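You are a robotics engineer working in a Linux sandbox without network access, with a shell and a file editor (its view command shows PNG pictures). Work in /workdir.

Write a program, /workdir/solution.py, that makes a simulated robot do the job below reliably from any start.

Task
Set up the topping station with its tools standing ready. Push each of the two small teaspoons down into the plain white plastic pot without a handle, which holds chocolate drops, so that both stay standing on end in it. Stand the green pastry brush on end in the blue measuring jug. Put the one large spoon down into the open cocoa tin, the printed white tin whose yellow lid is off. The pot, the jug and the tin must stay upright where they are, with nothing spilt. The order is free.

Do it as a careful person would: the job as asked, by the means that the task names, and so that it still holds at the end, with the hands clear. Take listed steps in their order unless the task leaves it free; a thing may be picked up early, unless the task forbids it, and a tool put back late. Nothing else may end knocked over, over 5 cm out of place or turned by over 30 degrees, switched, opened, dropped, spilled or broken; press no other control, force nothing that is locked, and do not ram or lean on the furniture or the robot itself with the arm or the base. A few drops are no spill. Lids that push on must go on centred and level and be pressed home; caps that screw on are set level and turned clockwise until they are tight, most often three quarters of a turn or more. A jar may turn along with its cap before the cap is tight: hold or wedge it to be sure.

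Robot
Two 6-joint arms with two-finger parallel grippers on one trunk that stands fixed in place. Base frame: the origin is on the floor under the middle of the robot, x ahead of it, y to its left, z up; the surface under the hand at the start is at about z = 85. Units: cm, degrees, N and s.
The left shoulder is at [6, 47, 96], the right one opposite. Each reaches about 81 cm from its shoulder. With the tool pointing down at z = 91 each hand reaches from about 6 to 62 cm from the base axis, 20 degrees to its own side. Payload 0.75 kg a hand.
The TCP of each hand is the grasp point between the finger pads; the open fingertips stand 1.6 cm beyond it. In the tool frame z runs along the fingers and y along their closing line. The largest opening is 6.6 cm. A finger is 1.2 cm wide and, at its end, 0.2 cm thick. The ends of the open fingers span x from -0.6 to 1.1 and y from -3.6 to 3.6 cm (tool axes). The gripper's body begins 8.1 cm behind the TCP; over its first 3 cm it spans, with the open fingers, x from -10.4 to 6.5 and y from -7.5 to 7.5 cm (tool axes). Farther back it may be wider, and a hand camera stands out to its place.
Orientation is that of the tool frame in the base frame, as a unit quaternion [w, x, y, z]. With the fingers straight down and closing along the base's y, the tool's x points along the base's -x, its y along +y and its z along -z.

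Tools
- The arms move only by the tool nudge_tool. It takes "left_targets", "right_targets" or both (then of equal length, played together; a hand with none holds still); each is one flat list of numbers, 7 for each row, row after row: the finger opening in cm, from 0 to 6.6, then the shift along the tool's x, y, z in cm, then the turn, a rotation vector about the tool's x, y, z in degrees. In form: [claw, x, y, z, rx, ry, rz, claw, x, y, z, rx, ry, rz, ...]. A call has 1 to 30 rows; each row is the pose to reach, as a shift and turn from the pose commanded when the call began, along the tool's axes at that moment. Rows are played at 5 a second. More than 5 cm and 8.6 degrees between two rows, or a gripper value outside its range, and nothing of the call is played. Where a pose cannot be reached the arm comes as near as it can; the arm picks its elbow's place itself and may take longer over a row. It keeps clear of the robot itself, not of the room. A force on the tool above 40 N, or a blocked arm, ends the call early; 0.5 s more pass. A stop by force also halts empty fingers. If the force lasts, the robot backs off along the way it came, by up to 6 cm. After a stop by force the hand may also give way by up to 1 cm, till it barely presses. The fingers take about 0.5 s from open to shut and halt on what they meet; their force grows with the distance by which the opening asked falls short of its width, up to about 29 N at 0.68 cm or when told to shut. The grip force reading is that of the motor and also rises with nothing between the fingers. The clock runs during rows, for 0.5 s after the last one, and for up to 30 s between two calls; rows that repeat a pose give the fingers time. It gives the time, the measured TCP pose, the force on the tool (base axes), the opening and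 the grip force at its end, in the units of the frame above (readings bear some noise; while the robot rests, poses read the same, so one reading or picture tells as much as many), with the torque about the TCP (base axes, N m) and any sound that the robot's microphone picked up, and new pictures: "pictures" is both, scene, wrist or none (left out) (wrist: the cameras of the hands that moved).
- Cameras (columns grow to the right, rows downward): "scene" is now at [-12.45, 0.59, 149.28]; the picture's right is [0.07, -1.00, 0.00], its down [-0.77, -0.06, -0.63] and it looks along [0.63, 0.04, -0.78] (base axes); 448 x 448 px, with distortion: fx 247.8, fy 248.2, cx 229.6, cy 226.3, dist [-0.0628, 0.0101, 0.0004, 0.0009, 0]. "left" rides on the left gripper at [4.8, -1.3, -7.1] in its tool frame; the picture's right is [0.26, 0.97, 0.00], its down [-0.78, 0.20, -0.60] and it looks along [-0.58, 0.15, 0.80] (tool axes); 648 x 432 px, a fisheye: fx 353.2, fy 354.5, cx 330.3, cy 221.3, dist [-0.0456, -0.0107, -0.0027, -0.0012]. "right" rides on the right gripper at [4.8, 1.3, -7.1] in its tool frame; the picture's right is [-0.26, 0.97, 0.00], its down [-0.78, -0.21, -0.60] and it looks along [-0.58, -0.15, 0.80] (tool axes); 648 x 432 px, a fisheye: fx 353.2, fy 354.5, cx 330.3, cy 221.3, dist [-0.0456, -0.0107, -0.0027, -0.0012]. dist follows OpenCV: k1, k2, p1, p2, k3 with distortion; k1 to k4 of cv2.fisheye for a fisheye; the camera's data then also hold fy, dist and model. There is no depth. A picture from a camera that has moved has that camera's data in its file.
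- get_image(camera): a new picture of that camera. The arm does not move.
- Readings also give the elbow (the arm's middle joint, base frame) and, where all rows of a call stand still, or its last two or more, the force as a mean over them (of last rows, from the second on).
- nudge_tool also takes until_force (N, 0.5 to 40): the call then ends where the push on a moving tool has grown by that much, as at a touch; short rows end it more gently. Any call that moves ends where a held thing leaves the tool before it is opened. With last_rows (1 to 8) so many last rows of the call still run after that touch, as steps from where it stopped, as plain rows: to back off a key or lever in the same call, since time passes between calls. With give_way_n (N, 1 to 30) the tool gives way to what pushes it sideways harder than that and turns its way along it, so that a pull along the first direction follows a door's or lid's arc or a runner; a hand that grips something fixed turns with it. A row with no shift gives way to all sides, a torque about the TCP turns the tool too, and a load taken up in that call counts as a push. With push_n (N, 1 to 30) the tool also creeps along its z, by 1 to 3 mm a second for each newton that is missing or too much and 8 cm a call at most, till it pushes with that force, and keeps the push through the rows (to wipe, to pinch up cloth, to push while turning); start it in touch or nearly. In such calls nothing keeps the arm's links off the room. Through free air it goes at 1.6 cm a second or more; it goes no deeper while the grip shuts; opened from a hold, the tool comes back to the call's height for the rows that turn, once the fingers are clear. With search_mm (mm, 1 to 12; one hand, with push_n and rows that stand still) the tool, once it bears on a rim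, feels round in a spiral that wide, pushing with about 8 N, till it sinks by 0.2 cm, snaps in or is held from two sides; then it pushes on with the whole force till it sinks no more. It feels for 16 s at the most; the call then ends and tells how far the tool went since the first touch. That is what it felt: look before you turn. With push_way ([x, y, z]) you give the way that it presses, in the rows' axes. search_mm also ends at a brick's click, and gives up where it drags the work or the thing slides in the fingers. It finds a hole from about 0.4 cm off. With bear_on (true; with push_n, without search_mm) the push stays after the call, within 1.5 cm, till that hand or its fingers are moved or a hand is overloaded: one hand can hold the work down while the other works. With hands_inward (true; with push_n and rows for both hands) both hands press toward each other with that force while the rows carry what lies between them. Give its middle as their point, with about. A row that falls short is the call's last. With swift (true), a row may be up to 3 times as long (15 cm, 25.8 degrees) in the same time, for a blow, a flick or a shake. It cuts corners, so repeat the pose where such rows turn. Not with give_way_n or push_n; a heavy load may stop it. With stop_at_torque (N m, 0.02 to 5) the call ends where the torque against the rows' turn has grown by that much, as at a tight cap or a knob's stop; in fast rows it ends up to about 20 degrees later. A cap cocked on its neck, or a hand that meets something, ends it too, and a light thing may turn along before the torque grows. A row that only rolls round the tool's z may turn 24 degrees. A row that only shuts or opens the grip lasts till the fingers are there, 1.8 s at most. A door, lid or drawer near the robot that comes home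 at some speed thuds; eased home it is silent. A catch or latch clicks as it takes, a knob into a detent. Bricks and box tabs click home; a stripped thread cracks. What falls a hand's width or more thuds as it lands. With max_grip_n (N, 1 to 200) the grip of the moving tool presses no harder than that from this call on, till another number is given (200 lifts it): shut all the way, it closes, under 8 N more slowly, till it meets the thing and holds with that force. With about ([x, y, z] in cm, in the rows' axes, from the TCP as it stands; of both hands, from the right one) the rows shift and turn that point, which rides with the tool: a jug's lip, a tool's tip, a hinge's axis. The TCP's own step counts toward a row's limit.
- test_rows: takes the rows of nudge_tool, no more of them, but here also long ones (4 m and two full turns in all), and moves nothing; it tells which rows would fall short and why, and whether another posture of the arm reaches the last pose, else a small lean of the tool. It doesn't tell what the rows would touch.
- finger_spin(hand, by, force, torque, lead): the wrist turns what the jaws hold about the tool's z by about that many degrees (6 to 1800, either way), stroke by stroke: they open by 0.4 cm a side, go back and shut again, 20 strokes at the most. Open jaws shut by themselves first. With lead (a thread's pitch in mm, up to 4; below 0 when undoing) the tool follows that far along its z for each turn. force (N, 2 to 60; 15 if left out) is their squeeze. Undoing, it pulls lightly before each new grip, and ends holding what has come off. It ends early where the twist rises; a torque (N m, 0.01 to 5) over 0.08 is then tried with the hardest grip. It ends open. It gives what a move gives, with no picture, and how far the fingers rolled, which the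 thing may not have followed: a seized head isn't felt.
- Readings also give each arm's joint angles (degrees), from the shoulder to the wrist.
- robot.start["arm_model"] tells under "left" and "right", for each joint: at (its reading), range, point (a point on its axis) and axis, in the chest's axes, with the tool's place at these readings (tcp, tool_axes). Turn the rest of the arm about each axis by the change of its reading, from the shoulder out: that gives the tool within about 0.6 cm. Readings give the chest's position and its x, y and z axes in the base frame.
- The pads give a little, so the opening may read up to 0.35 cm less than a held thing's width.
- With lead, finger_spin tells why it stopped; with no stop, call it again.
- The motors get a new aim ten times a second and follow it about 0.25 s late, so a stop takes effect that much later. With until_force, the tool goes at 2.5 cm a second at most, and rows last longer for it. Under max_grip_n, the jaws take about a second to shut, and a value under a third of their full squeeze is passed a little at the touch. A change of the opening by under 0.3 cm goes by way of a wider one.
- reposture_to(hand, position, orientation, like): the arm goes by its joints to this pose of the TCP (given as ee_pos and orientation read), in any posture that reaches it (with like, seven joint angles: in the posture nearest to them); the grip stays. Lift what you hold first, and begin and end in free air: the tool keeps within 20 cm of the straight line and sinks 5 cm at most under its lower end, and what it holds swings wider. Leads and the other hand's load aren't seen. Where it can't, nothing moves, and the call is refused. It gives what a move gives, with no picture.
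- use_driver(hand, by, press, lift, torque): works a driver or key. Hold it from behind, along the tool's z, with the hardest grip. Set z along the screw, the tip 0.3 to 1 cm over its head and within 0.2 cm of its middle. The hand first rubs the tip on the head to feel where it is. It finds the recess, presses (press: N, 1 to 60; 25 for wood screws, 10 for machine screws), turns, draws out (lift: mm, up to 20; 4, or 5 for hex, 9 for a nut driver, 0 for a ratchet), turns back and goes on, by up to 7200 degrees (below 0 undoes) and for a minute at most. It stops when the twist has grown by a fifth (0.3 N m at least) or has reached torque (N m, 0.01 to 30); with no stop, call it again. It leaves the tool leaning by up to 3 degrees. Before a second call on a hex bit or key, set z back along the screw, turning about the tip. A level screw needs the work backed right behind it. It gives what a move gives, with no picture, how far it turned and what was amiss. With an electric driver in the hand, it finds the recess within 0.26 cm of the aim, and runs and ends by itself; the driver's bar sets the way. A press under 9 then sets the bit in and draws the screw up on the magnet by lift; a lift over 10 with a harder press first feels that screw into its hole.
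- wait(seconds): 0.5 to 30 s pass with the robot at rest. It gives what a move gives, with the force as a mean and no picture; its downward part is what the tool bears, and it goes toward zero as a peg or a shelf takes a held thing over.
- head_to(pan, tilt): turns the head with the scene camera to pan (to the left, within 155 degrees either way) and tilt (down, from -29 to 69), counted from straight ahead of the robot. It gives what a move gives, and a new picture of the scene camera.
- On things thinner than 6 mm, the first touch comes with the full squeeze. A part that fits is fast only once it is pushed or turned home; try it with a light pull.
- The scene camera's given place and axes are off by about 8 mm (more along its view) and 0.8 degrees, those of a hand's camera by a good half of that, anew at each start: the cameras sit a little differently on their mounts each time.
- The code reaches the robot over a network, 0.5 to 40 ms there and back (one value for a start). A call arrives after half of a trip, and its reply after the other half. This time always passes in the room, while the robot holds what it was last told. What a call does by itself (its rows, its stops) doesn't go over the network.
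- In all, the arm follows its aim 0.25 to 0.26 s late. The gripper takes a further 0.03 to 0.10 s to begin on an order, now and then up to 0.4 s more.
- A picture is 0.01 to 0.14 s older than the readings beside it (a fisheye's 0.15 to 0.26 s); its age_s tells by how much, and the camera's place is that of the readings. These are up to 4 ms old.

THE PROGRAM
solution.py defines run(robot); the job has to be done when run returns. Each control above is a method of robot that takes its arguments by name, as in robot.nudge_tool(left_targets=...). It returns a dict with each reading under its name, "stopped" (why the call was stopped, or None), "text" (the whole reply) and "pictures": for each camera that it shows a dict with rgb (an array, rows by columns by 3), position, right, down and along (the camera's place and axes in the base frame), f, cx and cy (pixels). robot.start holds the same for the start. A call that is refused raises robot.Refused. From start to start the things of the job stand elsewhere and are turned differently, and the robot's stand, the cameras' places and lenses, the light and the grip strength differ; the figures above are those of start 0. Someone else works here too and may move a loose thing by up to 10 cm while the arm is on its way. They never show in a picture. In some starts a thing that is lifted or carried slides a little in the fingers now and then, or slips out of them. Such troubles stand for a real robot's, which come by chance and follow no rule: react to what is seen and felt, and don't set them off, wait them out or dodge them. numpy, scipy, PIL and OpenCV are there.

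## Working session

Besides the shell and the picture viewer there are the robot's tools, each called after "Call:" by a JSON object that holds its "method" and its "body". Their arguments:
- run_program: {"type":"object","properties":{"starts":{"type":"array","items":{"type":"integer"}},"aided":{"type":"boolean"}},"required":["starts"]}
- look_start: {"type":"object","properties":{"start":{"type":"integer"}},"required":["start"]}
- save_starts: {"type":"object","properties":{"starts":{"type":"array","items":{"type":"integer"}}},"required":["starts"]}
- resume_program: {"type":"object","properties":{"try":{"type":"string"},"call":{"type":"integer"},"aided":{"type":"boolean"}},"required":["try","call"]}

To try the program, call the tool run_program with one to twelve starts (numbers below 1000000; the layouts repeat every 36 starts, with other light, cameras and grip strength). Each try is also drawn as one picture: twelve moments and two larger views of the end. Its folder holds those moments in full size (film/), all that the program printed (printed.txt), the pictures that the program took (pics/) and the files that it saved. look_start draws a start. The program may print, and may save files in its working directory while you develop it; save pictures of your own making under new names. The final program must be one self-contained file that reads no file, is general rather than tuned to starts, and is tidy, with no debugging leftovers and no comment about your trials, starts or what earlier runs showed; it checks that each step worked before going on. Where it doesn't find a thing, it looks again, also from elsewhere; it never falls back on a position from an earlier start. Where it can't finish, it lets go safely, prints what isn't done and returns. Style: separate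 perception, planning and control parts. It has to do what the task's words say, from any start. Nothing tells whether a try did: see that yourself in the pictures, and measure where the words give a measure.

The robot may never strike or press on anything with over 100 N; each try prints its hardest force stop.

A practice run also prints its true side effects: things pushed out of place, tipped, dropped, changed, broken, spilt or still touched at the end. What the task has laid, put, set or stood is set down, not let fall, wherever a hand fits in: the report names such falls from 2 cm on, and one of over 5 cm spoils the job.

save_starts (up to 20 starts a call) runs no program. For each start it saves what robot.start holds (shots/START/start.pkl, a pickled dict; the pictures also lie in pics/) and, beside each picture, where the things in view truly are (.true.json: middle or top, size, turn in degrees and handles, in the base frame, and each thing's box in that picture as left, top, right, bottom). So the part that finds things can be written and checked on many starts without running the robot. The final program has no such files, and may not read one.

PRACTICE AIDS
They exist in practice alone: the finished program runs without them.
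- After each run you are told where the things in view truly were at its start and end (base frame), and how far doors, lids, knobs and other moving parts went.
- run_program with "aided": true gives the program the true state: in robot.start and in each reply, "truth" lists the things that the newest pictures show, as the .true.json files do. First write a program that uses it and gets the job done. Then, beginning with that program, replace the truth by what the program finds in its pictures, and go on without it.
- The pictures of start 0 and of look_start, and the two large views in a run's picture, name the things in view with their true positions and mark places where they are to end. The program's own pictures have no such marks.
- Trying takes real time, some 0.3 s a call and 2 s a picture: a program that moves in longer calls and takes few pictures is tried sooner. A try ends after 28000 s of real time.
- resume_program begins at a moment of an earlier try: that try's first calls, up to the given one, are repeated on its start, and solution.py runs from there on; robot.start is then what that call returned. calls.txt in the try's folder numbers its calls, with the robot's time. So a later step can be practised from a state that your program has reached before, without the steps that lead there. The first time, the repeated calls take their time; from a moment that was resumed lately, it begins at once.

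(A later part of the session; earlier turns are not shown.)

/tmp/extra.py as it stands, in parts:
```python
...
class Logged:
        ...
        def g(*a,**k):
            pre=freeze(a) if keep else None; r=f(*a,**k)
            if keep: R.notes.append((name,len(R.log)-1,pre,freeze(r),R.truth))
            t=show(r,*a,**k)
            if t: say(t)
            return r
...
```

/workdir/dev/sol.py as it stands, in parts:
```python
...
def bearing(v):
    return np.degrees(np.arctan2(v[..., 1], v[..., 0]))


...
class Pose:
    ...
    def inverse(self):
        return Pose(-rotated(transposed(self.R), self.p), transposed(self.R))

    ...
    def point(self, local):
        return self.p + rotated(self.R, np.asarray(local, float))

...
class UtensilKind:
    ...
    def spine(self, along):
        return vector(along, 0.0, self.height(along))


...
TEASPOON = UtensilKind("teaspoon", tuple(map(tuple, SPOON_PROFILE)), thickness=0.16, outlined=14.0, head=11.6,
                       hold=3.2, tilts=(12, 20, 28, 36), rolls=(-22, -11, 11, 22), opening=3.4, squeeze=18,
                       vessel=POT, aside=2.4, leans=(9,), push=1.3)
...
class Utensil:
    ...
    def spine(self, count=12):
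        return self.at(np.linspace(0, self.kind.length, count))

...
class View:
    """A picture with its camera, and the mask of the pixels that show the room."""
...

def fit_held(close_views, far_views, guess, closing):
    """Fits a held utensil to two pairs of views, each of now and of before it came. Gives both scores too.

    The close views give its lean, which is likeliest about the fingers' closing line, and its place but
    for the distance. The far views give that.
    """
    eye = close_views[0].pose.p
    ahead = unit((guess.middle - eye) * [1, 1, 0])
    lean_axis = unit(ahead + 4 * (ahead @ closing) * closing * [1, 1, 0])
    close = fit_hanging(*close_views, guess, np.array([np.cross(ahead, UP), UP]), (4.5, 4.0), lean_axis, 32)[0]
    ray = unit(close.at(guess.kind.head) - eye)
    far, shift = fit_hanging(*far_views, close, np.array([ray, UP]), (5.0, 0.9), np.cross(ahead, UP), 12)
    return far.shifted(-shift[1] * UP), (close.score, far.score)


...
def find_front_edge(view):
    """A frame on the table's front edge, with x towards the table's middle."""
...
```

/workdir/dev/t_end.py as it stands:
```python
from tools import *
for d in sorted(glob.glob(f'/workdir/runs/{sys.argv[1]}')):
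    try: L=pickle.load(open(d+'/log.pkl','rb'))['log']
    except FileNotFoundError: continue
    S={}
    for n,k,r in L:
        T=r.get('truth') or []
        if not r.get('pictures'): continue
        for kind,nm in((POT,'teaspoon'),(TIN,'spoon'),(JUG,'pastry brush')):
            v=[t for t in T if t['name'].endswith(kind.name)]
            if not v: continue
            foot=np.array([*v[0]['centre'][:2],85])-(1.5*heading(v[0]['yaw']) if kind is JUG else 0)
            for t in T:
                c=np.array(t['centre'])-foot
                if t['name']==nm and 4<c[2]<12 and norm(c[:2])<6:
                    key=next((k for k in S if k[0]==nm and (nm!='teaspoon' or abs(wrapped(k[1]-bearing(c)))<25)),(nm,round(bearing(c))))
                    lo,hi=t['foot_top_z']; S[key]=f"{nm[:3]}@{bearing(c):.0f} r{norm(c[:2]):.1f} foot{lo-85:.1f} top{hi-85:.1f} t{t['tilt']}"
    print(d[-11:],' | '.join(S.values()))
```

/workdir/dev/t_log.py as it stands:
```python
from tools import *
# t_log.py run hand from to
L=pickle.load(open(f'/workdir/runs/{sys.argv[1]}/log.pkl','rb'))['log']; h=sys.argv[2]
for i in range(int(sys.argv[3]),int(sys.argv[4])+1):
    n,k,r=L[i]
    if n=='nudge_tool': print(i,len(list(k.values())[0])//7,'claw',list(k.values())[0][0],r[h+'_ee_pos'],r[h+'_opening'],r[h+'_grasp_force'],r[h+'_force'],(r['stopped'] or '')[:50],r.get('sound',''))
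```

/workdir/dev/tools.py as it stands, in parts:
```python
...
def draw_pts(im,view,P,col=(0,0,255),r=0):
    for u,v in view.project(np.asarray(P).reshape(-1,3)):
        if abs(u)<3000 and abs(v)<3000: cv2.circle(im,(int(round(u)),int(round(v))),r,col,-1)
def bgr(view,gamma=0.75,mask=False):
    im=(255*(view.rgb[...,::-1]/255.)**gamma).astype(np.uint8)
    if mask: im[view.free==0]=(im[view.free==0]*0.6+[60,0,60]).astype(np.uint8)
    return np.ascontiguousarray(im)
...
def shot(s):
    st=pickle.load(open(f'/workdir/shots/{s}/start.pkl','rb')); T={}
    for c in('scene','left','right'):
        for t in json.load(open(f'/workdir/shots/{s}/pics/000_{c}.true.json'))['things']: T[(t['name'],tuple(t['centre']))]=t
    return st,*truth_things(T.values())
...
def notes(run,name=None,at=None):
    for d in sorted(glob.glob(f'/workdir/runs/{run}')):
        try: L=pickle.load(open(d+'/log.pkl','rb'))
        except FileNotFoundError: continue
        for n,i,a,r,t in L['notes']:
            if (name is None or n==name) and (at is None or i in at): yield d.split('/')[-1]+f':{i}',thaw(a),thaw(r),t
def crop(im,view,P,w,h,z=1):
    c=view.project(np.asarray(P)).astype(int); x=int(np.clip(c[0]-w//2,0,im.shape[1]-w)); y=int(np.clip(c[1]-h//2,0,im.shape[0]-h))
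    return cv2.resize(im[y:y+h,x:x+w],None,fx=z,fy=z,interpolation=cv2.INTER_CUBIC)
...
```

```bash
cd /workdir; cat runs/019_start82/trace.txt | cut -c1-200 | head -150
```

```text
[4]  vessels jug0.55[ 65.1 -20.4] tin0.58[58.6 15.6] pot0.46[63.6 -0.2] shift [0. 0.]
[4]  scene t0.62(43,-6,-168) b0.57(35,-25,151) t0.45(27,5,101) s0.43(36,24,141)
[4]  plan brush right side 1 tilt 14 roll 0 hold 3.4 cost 1.0 
[6]    wrist b0.63(33,-27,152)
[6]  plan brush right side 1 tilt 14 roll 0 hold 3.4 cost 1.0 
[8]    handle 0.74 [ 0.2 -0.8] 1 z85.0
[11]    handle 0.72 [ 0.1 -0.3] 1 z85.0
[21]    handle 0.73 [ 0.1 -0.2] 0 z85.0
[24]   taken 2.21 hold 3.4
[24]    stand cost 0.8
[26]    align 0.45
[30]    held 0.63 0.57 off [ 0.9 -1.9  0.8] rot [ 5.6 -0.7]
[30]    belief [-0.6 -2.8 30.4] tilt 101 ERR [ 0.1  0.3 -0.6] true tilt 101
[33]    held 0.68 0.58 off [-0.1  0.   0.4] rot [-0.5 -1.3]
[33]    belief [-1.5 -1.6 30. ] tilt 98 ERR [ 0.1  0.2 -0.1] true tilt 98
[55]    lowered True [ 0.  -0.1  0.7] open 2.21 error [ 0.8 -1.9  1.2]
[58]    standing 0.63 lean 8 placed [-2.8 -2.8 11.5] true (array([-2.4, -3.3, 10.6]), 102)
[62]  vessels jug0.56[ 65.3 -20.5] tin0.58[58.6 15.6] pot0.46[63.6  0.4] shift [-1.4 -0.3]
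[62]  scene t0.57(41,-7,-167) t0.46(25,5,101) s0.45(35,24,140) t0.21(76,-49,-167)
[62]  plan spoon left side 1 tilt 14 roll 0 hold 5.6 cost 0.3 
[64]    wrist t0.57(27,6,97) s0.51(37,24,137) t0.25(24,20,-90) s0.18(25,47,-90)
[64]  plan spoon left side 1 tilt 5 roll 0 hold 5.6 cost 1.8 
[66]    handle 0.73 [0.3 0.2] -1 z85.0
[69]    handle 0.65 [-0.4  0.2] 0 z85.0
[79]    handle 0.77 [0.1 0.1] -1 z85.0
[82]   taken 0.99 hold 5.5
[82]    stand cost 0.9
[84]    align 0.56
[88]    held 0.48 0.40 off [1.3 2.8 0.6] rot [-6.7 -2.1]
[88]    belief [ 1.7  2.2 27.4] tilt 99 ERR [-0.1 -0.4 -0.1] true tilt 100
[92]    held 0.55 0.43 off [-0.1 -0.2 -0. ] rot [ 0.8 -1.3]
[92]    belief [ 0.2 -0.3 27. ] tilt 93 ERR [-0.  -0.3 -0.3] true tilt 94
[113]    lowered True [-0.3 -0.2  0.3] open 0.99 error [1.2 2.6 0.5]
[116]    standing 0.38 lean 5 placed [-0.4 -0.2 10.2] true (array([0.9, 0. , 9.7]), 81)
[120]  vessels jug0.57[ 65.3 -20.5] tin0.59[58.5 15.7] pot0.47[63.6 -0.1] shift [-1.  -1.1]
[120]  scene t0.58(42,-7,-167) t0.43(26,4,102) t0.34(84,18,-174) t0.15(77,-50,-175)
[120]  plan teaspoon right side -1 tilt -12 roll 0 hold 5.1 cost 9.1 RELAY
[123]    wrist t0.45(43,-9,-168) s0.18(25,-10,80)
[123]  plan teaspoon right side -1 tilt -12 roll 0 hold 5.1 cost 9.1 RELAY
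[125]    handle 0.54 [ 0.  -0.8] 0 z85.0 frozen
[128]    handle 0.47 [-0.  -0.2] 0 z85.0 frozen
[139]    handle 0.74 [-0.  -0.2] 1 z84.9 frozen
[142] TROUBLE ('the teaspoon is not in the hand',)
[147]  vessels jug0.54[ 65.4 -20.6] tin0.60[58.6 15.7] pot0.45[62.4  0.2] shift [-0.9 -1.2]
[147]  scene t0.46(26,4,99) t0.41(50,1,-76) t0.31(84,17,-165) t0.18(83,1,101) t0.18(73,-52,52)
[147]  plan teaspoon right side 1 tilt 28 roll 0 hold 3.2 cost 4.6 
[149]    wrist t0.41(27,1,101) s0.19(19,14,85) s0.15(19,-5,-84)
[149]  plan teaspoon right side 1 tilt 28 roll 0 hold 3.2 cost 4.7 
[151]    handle 0.64 [1.8 0.4] -0 z85.0
[155]    handle 0.74 [0.4 0. ] 0 z85.0
[169]    handle 0.71 [0.1 0.2] 1 z84.2
[172]   taken 0.75 hold 3.3
[172]    stand cost 4.9
[174]    align 0.61
[178]    held 0.62 0.02 off [-0.9 -0.3  0.2] rot [ 2.8 -8.3]
[178]    UNSEEN
[180]    stand cost 4.9
[183]    align 0.50
[187]    held 0.72 0.62 off [-0.8 -0.8 -0.1] rot [ 3.3 -8.4]
[187]    belief [-1.4 -1.9 22.6] tilt 111 ERR [-0.2 -0.3 -0.2] true tilt 110
[190]    held 0.69 0.58 off [-0.3  0.1  0. ] rot [ 3.5 -1.7]
[190]    belief [-1.2 -1.1 22.7] tilt 104 ERR [-0.3 -0.2 -0.4] true tilt 101
[212]    lowered True [ 0.3 -0.1  0.5] open 0.75 error [-0.8 -0.9 -0.1]
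[215]    standing 0.51 lean 20 placed [-2.  -2.7  7.8] true (array([-2.4, -3.1,  7.4]), 106)
[219]  vessels jug0.55[ 65.3 -20.5] tin0.57[58.6 15.7] pot0.44[63.6  0.7] shift [-0.6 -1.3]
[219]  scene t0.42(51,1,-76) t0.20(75,-52,-160) s0.17(56,3,-69)
[219]  plan teaspoon left side -1 tilt 24 roll 20 hold 7.7 cost 17.4 RELAY
[221]    wrist t0.42(51,1,-79)
[221]  plan teaspoon right side -1 tilt -36 roll 18 hold 7.7 cost 18.6 RELAY
[224]    wrist t0.51(50,-1,-72)
[224]  plan teaspoon left side -1 tilt 36 roll 18 hold 7.7 cost 15.2 RELAY
[227]    wrist s0.39(50,3,107)
[227] TROUBLE ('it is not where it seemed to be',)
[230]  vessels jug0.55[ 65.3 -20.5] tin0.60[58.6 15.7] pot0.41[63.5  0.7] shift [-0.6 -1.4]
[230]  scene t0.40(50,1,-77) t0.17(62,-6,168) t0.16(78,-50,-172)
[230] TROUBLE ('no hand gets at it',)
[231]  vessels jug0.53[ 65.3 -20.5] tin0.59[58.6 15.6] pot0.42[63.6  0.7] shift [-0.6 -1.4]
[231]  scene t0.40(51,1,-77) t0.19(77,-50,-166) t0.17(63,-6,171)
[231]  plan teaspoon right side -1 tilt -36 roll 18 hold 7.7 cost 17.2 RELAY
[233]    wrist s0.30(89,-62,78) t0.26(68,-63,112) t0.26(89,-56,108) t0.16(72,-50,38)
[233] TROUBLE ('no hand gets at it',)
[235]  vessels jug0.53[ 65.3 -20.6] tin0.57[58.5 15.8] pot0.39[63.3  0.2] shift [-0.6 -1.4]
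[235]  scene t0.38(51,1,-76)
[237]  scene t0.40(50,0,-76) s0.34(83,14,-176) t0.31(72,11,-2) t0.25(60,10,178) s0.22(65,-7,176)
[238] TROUBLE ('no hand gets at it',)
[239]  vessels jug0.53[ 65.1 -20.4] tin0.59[58.5 15.7] pot0.42[63.5  0.7] shift [-0.6 -1.4]
[239]  scene t0.32(50,1,-76) t0.29(75,-52,-162)
[239]  plan teaspoon right side -1 tilt -36 roll 9 hold 7.7 cost 14.7 RELAY
[241]    wrist t0.33(81,-69,18) s0.30(84,-48,148) t0.18(80,-63,-150) t0.18(69,-52,-140) s0.17(76,-48,6)
[241] TROUBLE ('no hand gets at it',)
[243]  vessels jug0.53[ 65.1 -20.4] tin0.57[58.5 15.6] pot0.43[63.9  0.7] shift [-0.6 -1.4]
[243]  scene t0.33(50,1,-75) t0.24(76,-51,-160) t0.15(62,-6,167)
[243]  plan teaspoon right side -1 tilt -36 roll 18 hold 7.7 cost 15.0 RELAY
[245]    wrist s0.29(89,-62,84) t0.25(57,-63,-2) t0.25(69,-63,117) t0.22(68,-54,65)
[245] TROUBLE ('it is not where it seemed to be',)
[247]  vessels jug0.54[ 65.1 -20.4] tin0.59[58.5 15.7] pot0.44[63.6  0.7] shift [-0.6 -1.4]
[247]  scene t0.33(50,1,-77) t0.22(76,-51,-160) s0.17(54,-0,-50)
[249]  scene t0.38(50,-0,-76) s0.34(83,14,-176) t0.27(70,10,-3) s0.27(69,-8,177) t0.16(56,9,142)
[250] TROUBLE ('no hand gets at it',)
[251]  vessels jug0.54[ 65.4 -20.6] tin0.57[58.6 15.7] pot0.44[64.   0.7] shift [-0.6 -1.4]
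[251]  scene t0.39(51,0,-75) t0.18(76,-51,-162)
[253]  scene t0.37(50,0,-77) s0.37(82,14,-175) s0.28(58,-6,172) s0.21(75,-9,-6) s0.19(59,10,-177)
[255]  scene t0.46(51,1,-74)
[257]  scene t0.40(50,1,-76) t0.15(77,-50,-165)
[260]    wrist s0.24(26,28,92) s0.24(25,4,92)
[264]    wrist s0.34(24,-53,-90) s0.29(52,-3,-70) s0.24(25,-5,-86)
[267]    wrist t0.26(46,9,-78) s0.23(51,3,-90) s0.17(20,27,-77)
[270]    wrist t0.17(23,-18,71)
[272]  plan teaspoon right side 1 tilt 20 roll 0 hold 3.2 cost 5.9 
[274]    wrist t0.19(24,-13,93)
[274] TROUBLE ('it is not where it seemed to be',)
[276]  vessels jug0.55[ 65.5 -20.6] tin0.55[58.5 15.7] pot0.40[63.6  0.7] shift [-0.6 -1.4]
[276]  scene t0.40(51,1,-76) t0.21(77,-50,-163)
[278]  scene t0.41(50,-0,-76) s0.30(84,14,-176) s0.25(69,-8,176) t0.23(73,11,1)
[279] TROUBLE ('no hand gets at it',)
[280]  vessels jug0.55[ 65.4 -20.5] tin0.55[58.5 15.7] pot0.44[64.   0.6] shift [-0.6 -1.4]
[280]  scene t0.38(50,1,-76) s0.26(59,-6,177) t0.26(84,16,-171) s0.15(54,-1,-52)
[280] TROUBLE ('no hand gets at it',)
```

```bash
cd /workdir/dev; export OMP_NUM_THREADS=1; cat mont.py; cat > t9.py <<'EOF'
from tools import *
ims=[]
for run,at in (('019_start80',(164,221,224,355)),('019_start78',(190,249)),('019_start82',(88,187)),('019_start84',None)):
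    for tag,a,r,t in notes(run,'fit_held',at):
        (c,cb),(f,fb),g,cl=a
        if r[1][0]<0.23 or r[1][1]<0.23 or g.kind is not TEASPOON and at is None: continue
        im=bgr(c); draw_pts(im,c,r[0].spine(8),(0,0,255),0)
        im=crop(im,c,r[0].at(4),150,150,2.5); cv2.putText(im,tag[-9:],(4,14),0,0.5,(0,255,255),1); ims.append(im)
ims=ims[:12]
while len(ims)%4: ims.append(ims[0]*0)
cv2.imwrite('m.png',np.vstack([np.hstack(ims[i:i+4]) for i in range(0,len(ims),4)]))
EOF
rm -f m.png; timeout 300 python t9.py
```

```text
import sys,cv2,numpy as np
def mont(ims,cols,out,scale=1.0,labels=None):
    h=max(i.shape[0] for i in ims); w=max(i.shape[1] for i in ims)
    rows=(len(ims)+cols-1)//cols; M=np.zeros((rows*h,cols*w,3),np.uint8)
    for k,i in enumerate(ims):
        i=np.ascontiguousarray(i)
        if i.ndim==2: i=cv2.cvtColor(i,cv2.COLOR_GRAY2BGR)
        if labels: i=i.copy(); cv2.putText(i,str(labels[k]),(4,16),0,0.5,(0,255,255),1)
        M[k//cols*h:k//cols*h+i.shape[0],k%cols*w:k%cols*w+i.shape[1]]=i
    if scale!=1: M=cv2.resize(M,None,fx=scale,fy=scale,interpolation=cv2.INTER_AREA if scale<1 else cv2.INTER_CUBIC)
    cv2.imwrite(out,M)
if __name__=='__main__':
    mont([cv2.imread(f) for f in sys.argv[4:]],int(sys.argv[1]),sys.argv[3],float(sys.argv[2]),[f.split('/')[-1] for f in sys.argv[4:]])
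```

View /workdir/dev/m.png

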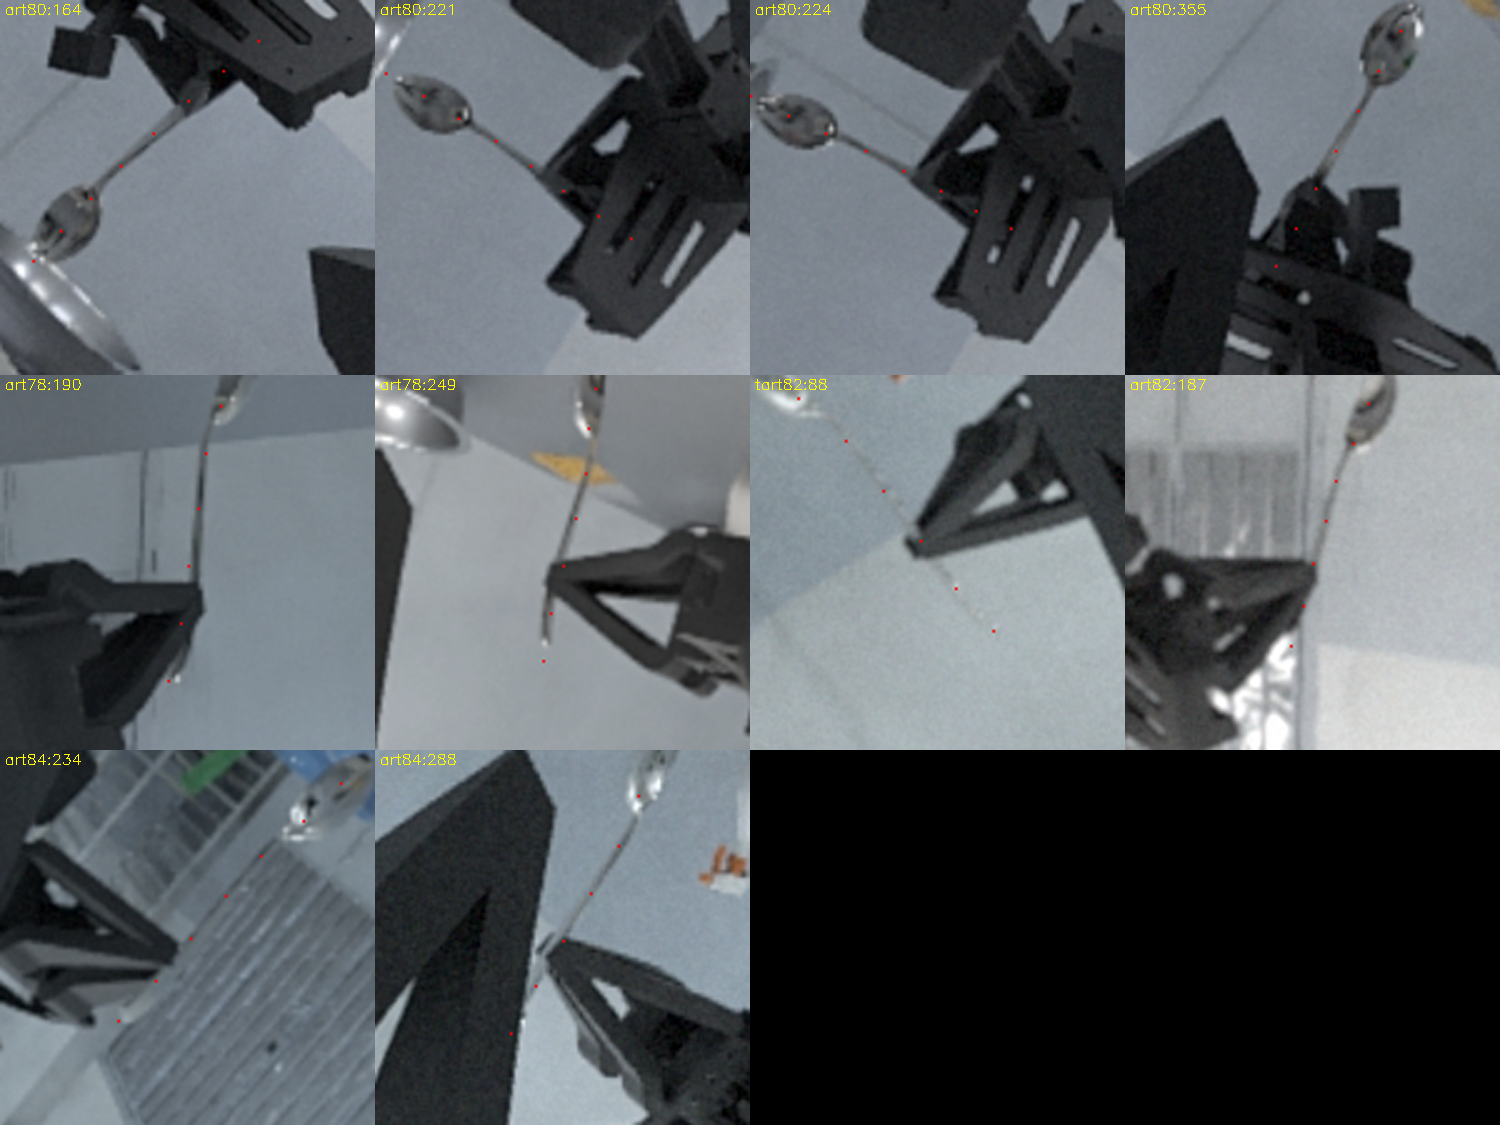

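```bash
cd /workdir/dev; export OMP_NUM_THREADS=1; timeout 400 python t_end.py '01[79]*'; cd ..; for d in runs/017* runs/019*; do [ -f $d/trace.txt ] && { echo $d; grep -E "plan teaspoon|stand cost|lowered|standing" $d/trace.txt | awk '/plan teaspoon/{p=$0; t=1} /stand cost/{c=$NF} t&&/lowered/{print "   ",p,"| stand",c,"|",$0} t&&/standing/{print "        ",$0}' | cut -c1-210; }; done
```

```text
17_start103 pas@42 r4.5 foot0.3 top21.3 t84 | spo@-93 r2.1 foot0.0 top18.6 t72 | tea@82 r3.7 foot0.2 top14.4 t91 | tea@169 r3.8 foot0.3 top14.4 t104
017_start40 pas@-156 r1.7 foot0.1 top18.5 t122 | spo@-99 r1.8 foot-0.2 top18.8 t74 | tea@-87 r3.4 foot0.1 top14.3 t77 | tea@168 r4.2 foot0.5 top14.4 t106
017_start50 pas@45 r1.7 foot0.1 top18.5 t58 | spo@-73 r1.7 foot-0.2 top18.3 t68 | tea@-79 r3.8 foot0.2 top14.5 t83 | tea@163 r4.1 foot0.6 top14.2 t110
017_start74 pas@-122 r2.4 foot-0.1 top18.6 t122 | spo@-111 r2.2 foot0.0 top18.8 t74 | tea@161 r4.2 foot0.6 top14.4 t108 | tea@-94 r4.1 foot0.7 top14.9 t84
19_start102 pas@-139 r4.2 foot0.3 top21.1 t101 | spo@-66 r2.0 foot0.0 top18.5 t71 | tea@-143 r3.8 foot0.2 top13.7 t114 | tea@-97 r4.0 foot0.7 top14.8 t105
19_start105 pas@19 r3.8 foot0.2 top20.7 t73 | tea@83 r3.5 foot-0.1 top14.0 t103 | tea@-63 r3.6 foot0.3 top14.6 t84 | spo@-70 r2.3 foot0.2 top19.5 t101
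019_start73 pas@46 r4.4 foot0.3 top21.3 t83 | spo@-71 r2.1 foot0.0 top18.6 t72 | tea@-178 r3.4 foot0.2 top14.3 t89 | tea@-12 r3.8 foot0.4 top14.4 t78
019_start78 pas@37 r4.4 foot0.3 top21.2 t82 | spo@-103 r1.7 foot-0.1 top18.3 t69 | tea@27 r1.3 foot-0.1 top13.0 t99 | tea@-28 r1.9 foot-0.1 top12.8 t119 | tea@169 r4.1 foot0.5 top14.4 t107
019_start80 pas@-128 r4.4 foot0.3 top21.2 t100 | spo@-62 r1.5 foot-0.1 top18.0 t66 | tea@-149 r1.2 foot0.1 top11.6 t132 | tea@134 r3.6 foot1.2 top13.8 t122
019_start82 pas@-127 r4.1 foot0.2 top21.0 t102 | spo@-19 r1.8 foot-0.2 top18.7 t72 | tea@-128 r3.9 foot0.4 top14.4 t106
019_start84 pas@-126 r4.1 foot0.2 top21.0 t102 | spo@-27 r2.2 foot0.0 top18.7 t73 | tea@-153 r3.0 foot0.3 top12.8 t124 | tea@-76 r4.1 foot0.9 top14.8 t80
019_start88 pas@-142 r4.4 foot0.3 top21.2 t98 | spo@-67 r2.3 foot0.0 top18.7 t73 | tea@-139 r4.1 foot0.2 top14.1 t107 | tea@-64 r3.7 foot0.5 top14.7 t95
019_start90 pas@71 r4.4 foot0.3 top21.2 t81 | spo@-74 r1.9 foot-0.1 top18.4 t70 | tea@-130 r4.2 foot0.3 top14.1 t108 | tea@160 r3.5 foot0.0 top14.3 t98
019_start95 pas@-128 r3.5 foot0.2 top20.6 t109 | spo@-71 r2.1 foot0.0 top18.6 t72 | tea@26 r3.2 foot0.1 top13.9 t72 | tea@-175 r3.7 foot0.5 top13.9 t113
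runs/017_start103
    [6]  plan teaspoon right side -1 tilt 0 roll -11 hold 7.7 cost 9.5 RELAY | stand 0.1 | [116]    lowered True [-0.1  0.5 -0.7] open 2.15 error [ 1.7 -0.6 -0.7]
         [119]    standing 0.59 lean 10 placed [ 2.5  3.2 10. ] true (array([ 3.3,  3. , 10.8]), 84)
    [6]  plan teaspoon right side -1 tilt 0 roll -11 hold 7.7 cost 9.5 RELAY | stand 0.0 | [174]    lowered True [-0.  -0.4 -0.4] open 0.96 error [0.2 1.4 0.5]
         [177]    standing 0.22 lean 8 placed [-0.2 -1.3  9.4] true (array([ 0.2, -2.2,  9.6]), 73)
    [195]  plan teaspoon right side 1 tilt 28 roll 0 hold 3.2 cost 6.0  | stand 2.4 | [241]    lowered True [-0.1  0.4  0.3] open 0.69 error [ 0.5 -1.   0. ]
         [244]    standing 0.36 lean 6 placed [0.2 3.3 7.6] true (array([0.3, 3.6, 7.4]), 94)
    [321]  plan teaspoon right side -1 tilt 28 roll 0 hold 3.2 cost 5.3  | stand 4.6 | [374]    lowered True [-0.2  0.2  0.7] open 0.73 error [-0.1 -0.4 -0.1]
         [377]    standing 0.28 lean 14 placed [-3.7  0.6  8. ] true (array([-3.7,  0.7,  7.4]), 104)
runs/017_start40
    [141]  plan teaspoon left side 1 tilt 28 roll 0 hold 3.2 cost 4.4  | stand 4.2 | [194]    lowered True [0.6 0.2 0.6] open 0.74 error [ 0.6 -1.  -0. ]
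         [197]    standing 0.28 lean 15 placed [-0.7 -2.5  7.9] true (array([-0.7, -3.3,  7.4]), 87)
    [254]  plan teaspoon left side 1 tilt 36 roll 0 hold 3.2 cost 3.3  | stand 2.6 | [309]    lowered True [-0.2 -0.1  0.9] open 0.74 error [ 0.4 -1.   0.4]
         [312]    standing 0.21 lean 12 placed [-3.9  0.8  8.1] true (array([-4.1,  0.9,  7.4]), 106)
runs/017_start50
    [123]  plan teaspoon left side 1 tilt 28 roll 0 hold 3.2 cost 3.8  | stand 3.1 | [178]    lowered True [ 0.1 -0.3  0.2] open 0.76 error [-1.3 -0.2  0.2]
         [181]    standing 0.44 lean 10 placed [-0.  -3.3  7.6] true (array([ 0.4, -3.7,  7.4]), 84)
    [187]  plan teaspoon left side 1 tilt 36 roll 0 hold 3.2 cost 7.4  | stand 2.5 | [241]    lowered True [ 0.1 -0.2  0.9] open 0.76 error [-0.4 -0.3  0.2]
         [244]    standing 0.54 lean 29 placed [-3.4  1.2  8.2] true (array([-3.9,  1.2,  7.4]), 110)
runs/017_start74
    [6]  plan teaspoon left side -1 tilt 0 roll 0 hold 7.7 cost 11.0 RELAY | stand 0.8 | [68]    lowered True [ 0.   0.  -1.2] open 2.18 error [ 1.2 -0.7 -0.1]
         [71]    standing 0.37 lean 12 placed [-2.9 -2.2  9.6] true (array([-1.3, -2. ,  9.3]), 122)
    [6]  plan teaspoon left side -1 tilt 0 roll 0 hold 7.7 cost 11.0 RELAY | stand 0.0 | [126]    lowered True [ 0.1 -0.6 -0.4] open 0.9 error [ 0.3  0.5 -0.2]
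         [129]    standing 0.46 lean 4 placed [ 0.  -0.4  9.5] true (array([-0.5, -1.3,  9.9]), 82)
    [178]  plan teaspoon left side 1 tilt 36 roll 0 hold 3.2 cost 4.5  | stand 4.1 | [231]    lowered True [-0.1 -0.2  1. ] open 0.74 error [ 0.6 -0.7  0.4]
         [234]    standing 0.24 lean 18 placed [-3.7  1.1  8.3] true (array([-4. ,  1.4,  7.8]), 108)
    [280]  plan teaspoon right side 1 tilt 20 roll 0 hold 3.2 cost 5.2  | stand 5.6 | [339]    lowered True [ 0.4 -0.4  1.2] open 0.16 error [0.2 1.3 0. ]
         [342]    standing 0.35 lean 13 placed [-0.1 -3.3  8.6] true (array([-0.3, -4.2,  7.8]), 84)
runs/019_start102
    [6]  plan teaspoon left side -1 tilt -24 roll 0 hold 5.1 cost 9.5 RELAY | stand 0.9 | [106]    lowered True [ 0.1 -0.3 -0.3] open 2.12 error [ 2.5  1.1 -0.5]
         [109]    standing 0.69 lean 13 placed [-2.7 -3.  10.6] true (array([-3.2, -2.8, 10.7]), 101)
    [6]  plan teaspoon left side -1 tilt -24 roll 0 hold 5.1 cost 9.5 RELAY | stand 0.5 | [164]    lowered True [ 0.1 -0.3 -0.1] open 0.9 error [0.  0.7 0.1]
         [167]    standing 0.41 lean 18 placed [-0.3 -0.3  9.7] true (array([ 0.1, -1. ,  9.9]), 82)
    [173]  plan teaspoon right side 1 tilt 28 roll 0 hold 3.2 cost 4.2  | stand 3.8 | [223]    lowered True [-0.   0.1 -0.8] open 0.76 error [-0.7  1.8 -1.3]
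         [226]    standing 0.32 lean 19 placed [-3.4 -0.1  6.5] true (array([-3.1, -2.3,  6.9]), 113)
    [232]  plan teaspoon right side 1 tilt 28 roll 0 hold 3.2 cost 4.3  | stand 3.2 | [279]    lowered True [ 0.1 -0.2 -0.5] open 0.76 error [-0.   1.2 -1.1]
         [282]    standing 0.22 lean 18 placed [-0.6 -3.6  6.8] true (array([-0.5, -3.9,  7.8]), 105)
runs/019_start105
    [144]  plan teaspoon right side 1 tilt 28 roll 0 hold 3.2 cost 5.8  | stand 2.5 | [192]    lowered True [-0.2  0.3  0.1] open 0.14 error [-0.5 -0.   0.2]
         [195]    standing 0.39 lean 13 placed [-1.5  3.1  7.4] true (array([-0.2,  3.7,  7.1]), 107)
    [201]  plan teaspoon right side -1 tilt 28 roll 0 hold 3.2 cost 3.8  | stand 4.1 | [247]    lowered True [ 0.1 -0.1  0.4] open 0.73 error [ 0.1  0.8 -0.1]
         [250]    standing 0.28 lean 9 placed [ 1.5 -2.8  7.7] true (array([ 1.8, -3.3,  7.8]), 86)
    [201]  plan teaspoon right side -1 tilt 28 roll 0 hold 3.2 cost 3.8  | stand 1.2 | [360]    lowered True [-0.1 -0.   0.4] open 0.98 error [-0.1  1.1  0.3]
         [363]    standing 0.22 lean 6 placed [-1.1 -1.5 10. ] true (array([ 0.7, -2.2,  9.9]), 101)
runs/019_start73
    [146]  plan teaspoon right side 1 tilt 36 roll 0 hold 3.2 cost 3.8  | stand 3.2 | [199]    lowered True [ 0.2  0.2 -0.1] open 0.13 error [-0.6  0.6 -0.3]
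         [202]    standing 0.21 lean 16 placed [-2.7  1.7  7.2] true (array([-3.5,  1. ,  7.3]), 100)
    [246]  plan teaspoon right side -1 tilt 20 roll 0 hold 3.2 cost 4.9  | stand 4.8 | [292]    lowered True [0.3 0.2 0.4] open 0.73 error [-1.3 -0.3 -0. ]
         [295]    standing 0.44 lean 32 placed [ 3.2 -0.9  7.8] true (array([ 3.7, -0.8,  7.4]), 78)
runs/019_start78
    [216]  plan teaspoon left side 1 tilt 12 roll 0 hold 3.2 cost 9.2  | stand 8.7 | [274]    lowered True [ 0.  -0.   0.9] open 0.76 error [ 0.1 -0.9 -0.4]
         [277]    standing 0.21 lean 6 placed [-3.5 -0.   8.2] true (array([-4. ,  0.8,  7.5]), 107)
runs/019_start80
    [131]  plan teaspoon left side 1 tilt 28 roll 0 hold 3.2 cost 4.7  | stand 4.3 | [181]    lowered True [-0.2 -0.1  1.6] open 0.72 error [ 0.1 -0.8  0.8]
         [184]    standing 0.27 lean 21 placed [-3.6 -1.1  8.8] true (array([-3.8, -1. ,  7.9]), 108)
    [191]  plan teaspoon left side -1 tilt 20 roll 0 hold 3.2 cost 9.3  | stand 9.9 | [239]    lowered False [-0.8 -1.2 15.4] open 0.65 error [ 0.2 -1.2  1.9]
    [191]  plan teaspoon left side -1 tilt 20 roll 0 hold 3.2 cost 9.3  | stand 6.2 | [266]    lowered False [ 0.7 -1.1 15.5] open 0.65 error [-0.8 -3.6  1.7]
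    [191]  plan teaspoon left side -1 tilt 20 roll 0 hold 3.2 cost 9.3  | stand 6.4 | [294]    lowered False [ 0.6 -1.2 15.3] open 0.61 error [-0.5 -2.7  1.5]
    [326]  plan teaspoon left side 1 tilt 20 roll 0 hold 3.2 cost 8.3  | stand 7.9 | [374]    lowered True [0.1 0.3 1.7] open 0.68 error [ 0.4 -0.9  0.6]
         [377]    standing 0.31 lean 29 placed [-1.9  2.9  9. ] true (array([-2.5,  2.6,  7.5]), 122)
runs/019_start82
    [149]  plan teaspoon right side 1 tilt 28 roll 0 hold 3.2 cost 4.7  | stand 4.9 | [212]    lowered True [ 0.3 -0.1  0.5] open 0.75 error [-0.8 -0.9 -0.1]
         [215]    standing 0.51 lean 20 placed [-2.  -2.7  7.8] true (array([-2.4, -3.1,  7.4]), 106)
runs/019_start84
    [198]  plan teaspoon right side -1 tilt 28 roll 0 hold 3.2 cost 3.0  | stand 2.2 | [255]    lowered True [ 0.   0.5 -0.1] open 0.78 error [-0.6 -0.  -1.1]
         [258]    standing 0.29 lean 24 placed [-2.9  1.3  7.2] true (array([-3.4, -0.7,  7. ]), 119)
    [264]  plan teaspoon left side -1 tilt 20 roll 0 hold 3.2 cost 7.0  | stand 6.8 | [307]    lowered True [-0.  -0.1  0.6] open 0.74 error [-0.9 -0.   0.2]
         [310]    standing 0.26 lean 9 placed [-0.3 -3.2  8. ] true (array([ 1. , -4. ,  7.8]), 80)
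runs/019_start88
    [146]  plan teaspoon right side 1 tilt 28 roll 0 hold 3.2 cost 4.3  | stand 3.5 | [196]    lowered True [-0.   0.   1.2] open 0.74 error [ 0.1 -0.4  0.8]
         [199]    standing 0.44 lean 20 placed [-3.  -1.9  8.4] true (array([-2.9, -2.9,  7.3]), 108)
    [247]  plan teaspoon right side 1 tilt 28 roll 0 hold 3.2 cost 5.0  | stand 4.6 | [293]    lowered True [ 0.3 -0.3  1.3] open 0.72 error [ 0.1 -0.9  0.5]
         [296]    standing 0.44 lean 17 placed [ 1.3 -3.4  8.6] true (array([ 1.6, -3.3,  7.6]), 95)
runs/019_start90
    [174]  plan teaspoon left side -1 tilt 28 roll 0 hold 3.2 cost 3.2  | stand 3.6 | [236]    lowered True [-0.2 -0.1  1. ] open 0.15 error [0.3 0.1 0.2]
         [239]    standing 0.45 lean 20 placed [-2.8 -2.4  8.3] true (array([-2.7, -3.3,  7.7]), 108)
    [285]  plan teaspoon left side 1 tilt 28 roll 0 hold 3.2 cost 6.6  | stand 6.7 | [351]    lowered True [ 0.2 -0.2  0.2] open 0.15 error [ 0.4 -0.2 -0.2]
         [354]    standing 0.44 lean 19 placed [-2.6  1.5  7.5] true (array([-2.7, -3.2,  7.2]), 108)
runs/019_start95
    [178]  plan teaspoon right side 1 tilt 28 roll 0 hold 3.2 cost 2.8  | stand 1.9 | [229]    lowered True [-0.2  0.4 -1.2] open 0.73 error [ 0.6  0.  -1.4]
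         [232]    standing 0.38 lean 14 placed [-0.   3.3  6.1] true (array([3. , 1.5, 7. ]), 73)
    [277]  plan teaspoon right side 1 tilt 36 roll 0 hold 3.2 cost 4.1  | stand 3.8 | [333]    lowered True [-0.2  0.3 -0.2] open 0.7 error [ 0.1 -0.9 -1.5]
         [336]    standing 0.25 lean 17 placed [-3.9  0.6  7.1] true (array([-3.7, -0.3,  7.2]), 113)
```

```bash
cd /workdir/dev; export OMP_NUM_THREADS=1; timeout 100 python t_log.py 019_start82 right 136 146; cat > t9.py <<'EOF'
from tools import *
import os
P=[];I=[]
for s in sorted(os.listdir('/workdir/shots'),key=int):
    st,U,V=shot(s)
    v=View(st['pictures']['scene'],2); e=find_front_edge(v)
    ins=[e.inverse().point(u.spine())[:,0].min() for u in U]; mid=[e.inverse().point(u.middle)[0] for u in U]
    P+=[u.spine() for u in U]
    print(s,'edge %.0f %.0f'%(e.p[0],bearing(e.R[:,0])),'min inside %.1f mid %.1f'%(min(ins),min(mid)),{k.name:x.foot[:2].round().tolist() for k,x in V.items()})
P=np.concatenate(P); print(P.min(0),P.max(0))
EOF
timeout 500 python t9.py
```

```text
136 2 claw 3.4 [43.98, -7.4, 86.53] 3.43 1.1 [1.2, 2.9, 12.8]  
137 2 claw 3.4 [43.99, -7.38, 86.53] 3.5 2.3 [2.5, 4.7, 17.9]  
138 1 claw 3.4 [43.97, -7.41, 86.54] 3.43 0.4 [-13.9, -15.8, 5.7]  
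140 2 claw 0.0 [44.21, -7.5, 86.44] 0.65 18.2 [-3.6, -5.8, 5.1]  
141 4 claw 0.0 [44.09, -7.54, 88.2] 0.65 19.5 [-0.2, -0.2, -9.4]  
142 8 claw 0.0 [44.12, -7.35, 97.12] 0.0 0.0 [0.3, -0.3, -7.9]  
143 2 claw 1.3 [44.14, -7.35, 97.21] 1.29 0.1 [1.7, 1.3, -7.5]  
144 7 claw 1.3 [44.1, -7.3, 104.19] 1.29 0.1 [-17.7, -22.3, -10.6]  
145 29 claw 1.3 [18.39, -46.91, 116.91] 1.29 0.0 [7.0, 3.0, 7.7]  
146 2 claw 6.6 [18.28, -46.93, 116.85] 6.6 0.1 [5.3, 1.8, 7.5]  
0 edge 25 -0 min inside -1.5 mid 3.3 {'pot': [63.0, -5.0], 'jug': [49.0, -26.0], 'tin': [48.0, 23.0]}
1 edge 23 -0 min inside 2.1 mid 3.8 {'pot': [59.0, -6.0], 'jug': [53.0, -29.0], 'tin': [55.0, 7.0]}
2 edge 29 0 min inside 4.1 mid 10.2 {'pot': [61.0, 4.0], 'jug': [63.0, -28.0], 'tin': [50.0, 28.0]}
3 edge 23 0 min inside 0.2 mid 5.7 {'pot': [71.0, -16.0], 'jug': [60.0, -38.0], 'tin': [45.0, -0.0]}
4 edge 23 0 min inside 0.6 mid 7.6 {'pot': [63.0, 12.0], 'jug': [50.0, -13.0], 'tin': [62.0, 26.0]}
5 edge 28 1 min inside 4.4 mid 7.5 {'pot': [68.0, 11.0], 'jug': [61.0, -22.0], 'tin': [69.0, 29.0]}
6 edge 23 0 min inside 3.4 mid 4.7 {'pot': [66.0, -4.0], 'jug': [48.0, -28.0], 'tin': [46.0, 21.0]}
7 edge 23 -1 min inside 2.5 mid 7.9 {'pot': [55.0, -10.0], 'jug': [65.0, -27.0], 'tin': [62.0, 7.0]}
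8 edge 23 0 min inside 2.5 mid 8.2 {'pot': [68.0, 14.0], 'jug': [68.0, -10.0], 'tin': [60.0, 35.0]}
9 edge 23 0 min inside 4.0 mid 11.0 {'pot': [61.0, 4.0], 'jug': [70.0, -17.0], 'tin': [64.0, 20.0]}
10 edge 22 -0 min inside 3.5 mid 5.4 {'pot': [62.0, -1.0], 'jug': [64.0, -21.0], 'tin': [57.0, 14.0]}
11 edge 24 0 min inside -3.2 mid 5.3 {'pot': [59.0, 12.0], 'jug': [54.0, -7.0], 'tin': [59.0, 30.0]}
12 edge 27 0 min inside 5.7 mid 9.8 {'pot': [58.0, -2.0], 'jug': [67.0, -24.0], 'tin': [61.0, 16.0]}
13 edge 28 2 min inside 3.6 mid 4.0 {'pot': [58.0, -19.0], 'jug': [69.0, -38.0], 'tin': [60.0, -5.0]}
14 edge 29 0 min inside 1.2 mid 1.7 {'pot': [54.0, 4.0], 'jug': [60.0, -26.0], 'tin': [57.0, 16.0]}
15 edge 29 -1 min inside 2.3 mid 4.2 {'pot': [63.0, -6.0], 'jug': [66.0, -30.0], 'tin': [62.0, 17.0]}
16 edge 23 0 min inside 2.8 mid 9.8 {'pot': [58.0, 4.0], 'jug': [71.0, -19.0], 'tin': [52.0, 20.0]}
17 edge 23 0 min inside 3.8 mid 6.5 {'pot': [69.0, -16.0], 'jug': [48.0, -45.0], 'tin': [55.0, 5.0]}
18 edge 23 0 min inside 1.4 mid 5.4 {'pot': [61.0, 7.0], 'jug': [51.0, -18.0], 'tin': [52.0, 24.0]}
19 edge 23 0 min inside 1.2 mid 5.2 {'pot': [57.0, -30.0], 'jug': [48.0, -52.0], 'tin': [58.0, -0.0]}
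20 edge 23 0 min inside 1.6 mid 5.0 {'pot': [68.0, -16.0], 'jug': [61.0, -40.0], 'tin': [52.0, 3.0]}
21 edge 23 0 min inside 0.7 mid 10.1 {'pot': [57.0, -9.0], 'jug': [58.0, -29.0], 'tin': [51.0, 15.0]}
22 edge 23 0 min inside -0.7 mid 5.9 {'pot': [56.0, -20.0], 'jug': [44.0, -39.0], 'tin': [57.0, 4.0]}
23 edge 23 -1 min inside 0.3 mid 4.7 {'pot': [64.0, -14.0], 'jug': [53.0, -34.0], 'tin': [58.0, 10.0]}
24 edge 22 0 min inside 5.7 mid 11.2 {'pot': [60.0, -15.0], 'jug': [67.0, -37.0], 'tin': [56.0, 4.0]}
25 edge 23 -1 min inside -1.0 mid 5.7 {'pot': [69.0, 15.0], 'jug': [58.0, -5.0], 'tin': [50.0, 22.0]}
26 edge 23 0 min inside 0.7 mid 7.3 {'pot': [70.0, -23.0], 'jug': [66.0, -45.0], 'tin': [64.0, 2.0]}
27 edge 25 0 min inside -0.9 mid 5.9 {'pot': [58.0, 5.0], 'jug': [56.0, -28.0], 'tin': [64.0, 18.0]}
28 edge 24 1 min inside 0.5 mid 3.8 {'pot': [68.0, 8.0], 'jug': [60.0, -16.0], 'tin': [49.0, 24.0]}
29 edge 29 0 min inside -0.3 mid 5.1 {'pot': [64.0, -9.0], 'jug': [65.0, -29.0], 'tin': [68.0, 7.0]}
30 edge 24 0 min inside 10.8 mid 20.0 {'pot': [64.0, -3.0], 'jug': [72.0, -32.0], 'tin': [63.0, 12.0]}
31 edge 24 0 min inside -0.5 mid 3.3 {'pot': [59.0, -12.0], 'jug': [54.0, -31.0], 'tin': [47.0, 16.0]}
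32 edge 24 -1 min inside -0.7 mid 5.3 {'pot': [62.0, -9.0], 'jug': [63.0, -32.0], 'tin': [52.0, 6.0]}
33 edge 23 0 min inside 0.2 mid 7.2 {'pot': [68.0, -18.0], 'jug': [53.0, -40.0], 'tin': [56.0, 2.0]}
34 edge 24 0 min inside -3.5 mid 1.6 {'pot': [66.0, 8.0], 'jug': [66.0, -10.0], 'tin': [70.0, 27.0]}
35 edge 22 0 min inside 0.8 mid 6.1 {'pot': [54.0, 2.0], 'jug': [62.0, -21.0], 'tin': [50.0, 23.0]}
[ 20.78 -55.74  85.15] [59.5  52.21 86.69]
```

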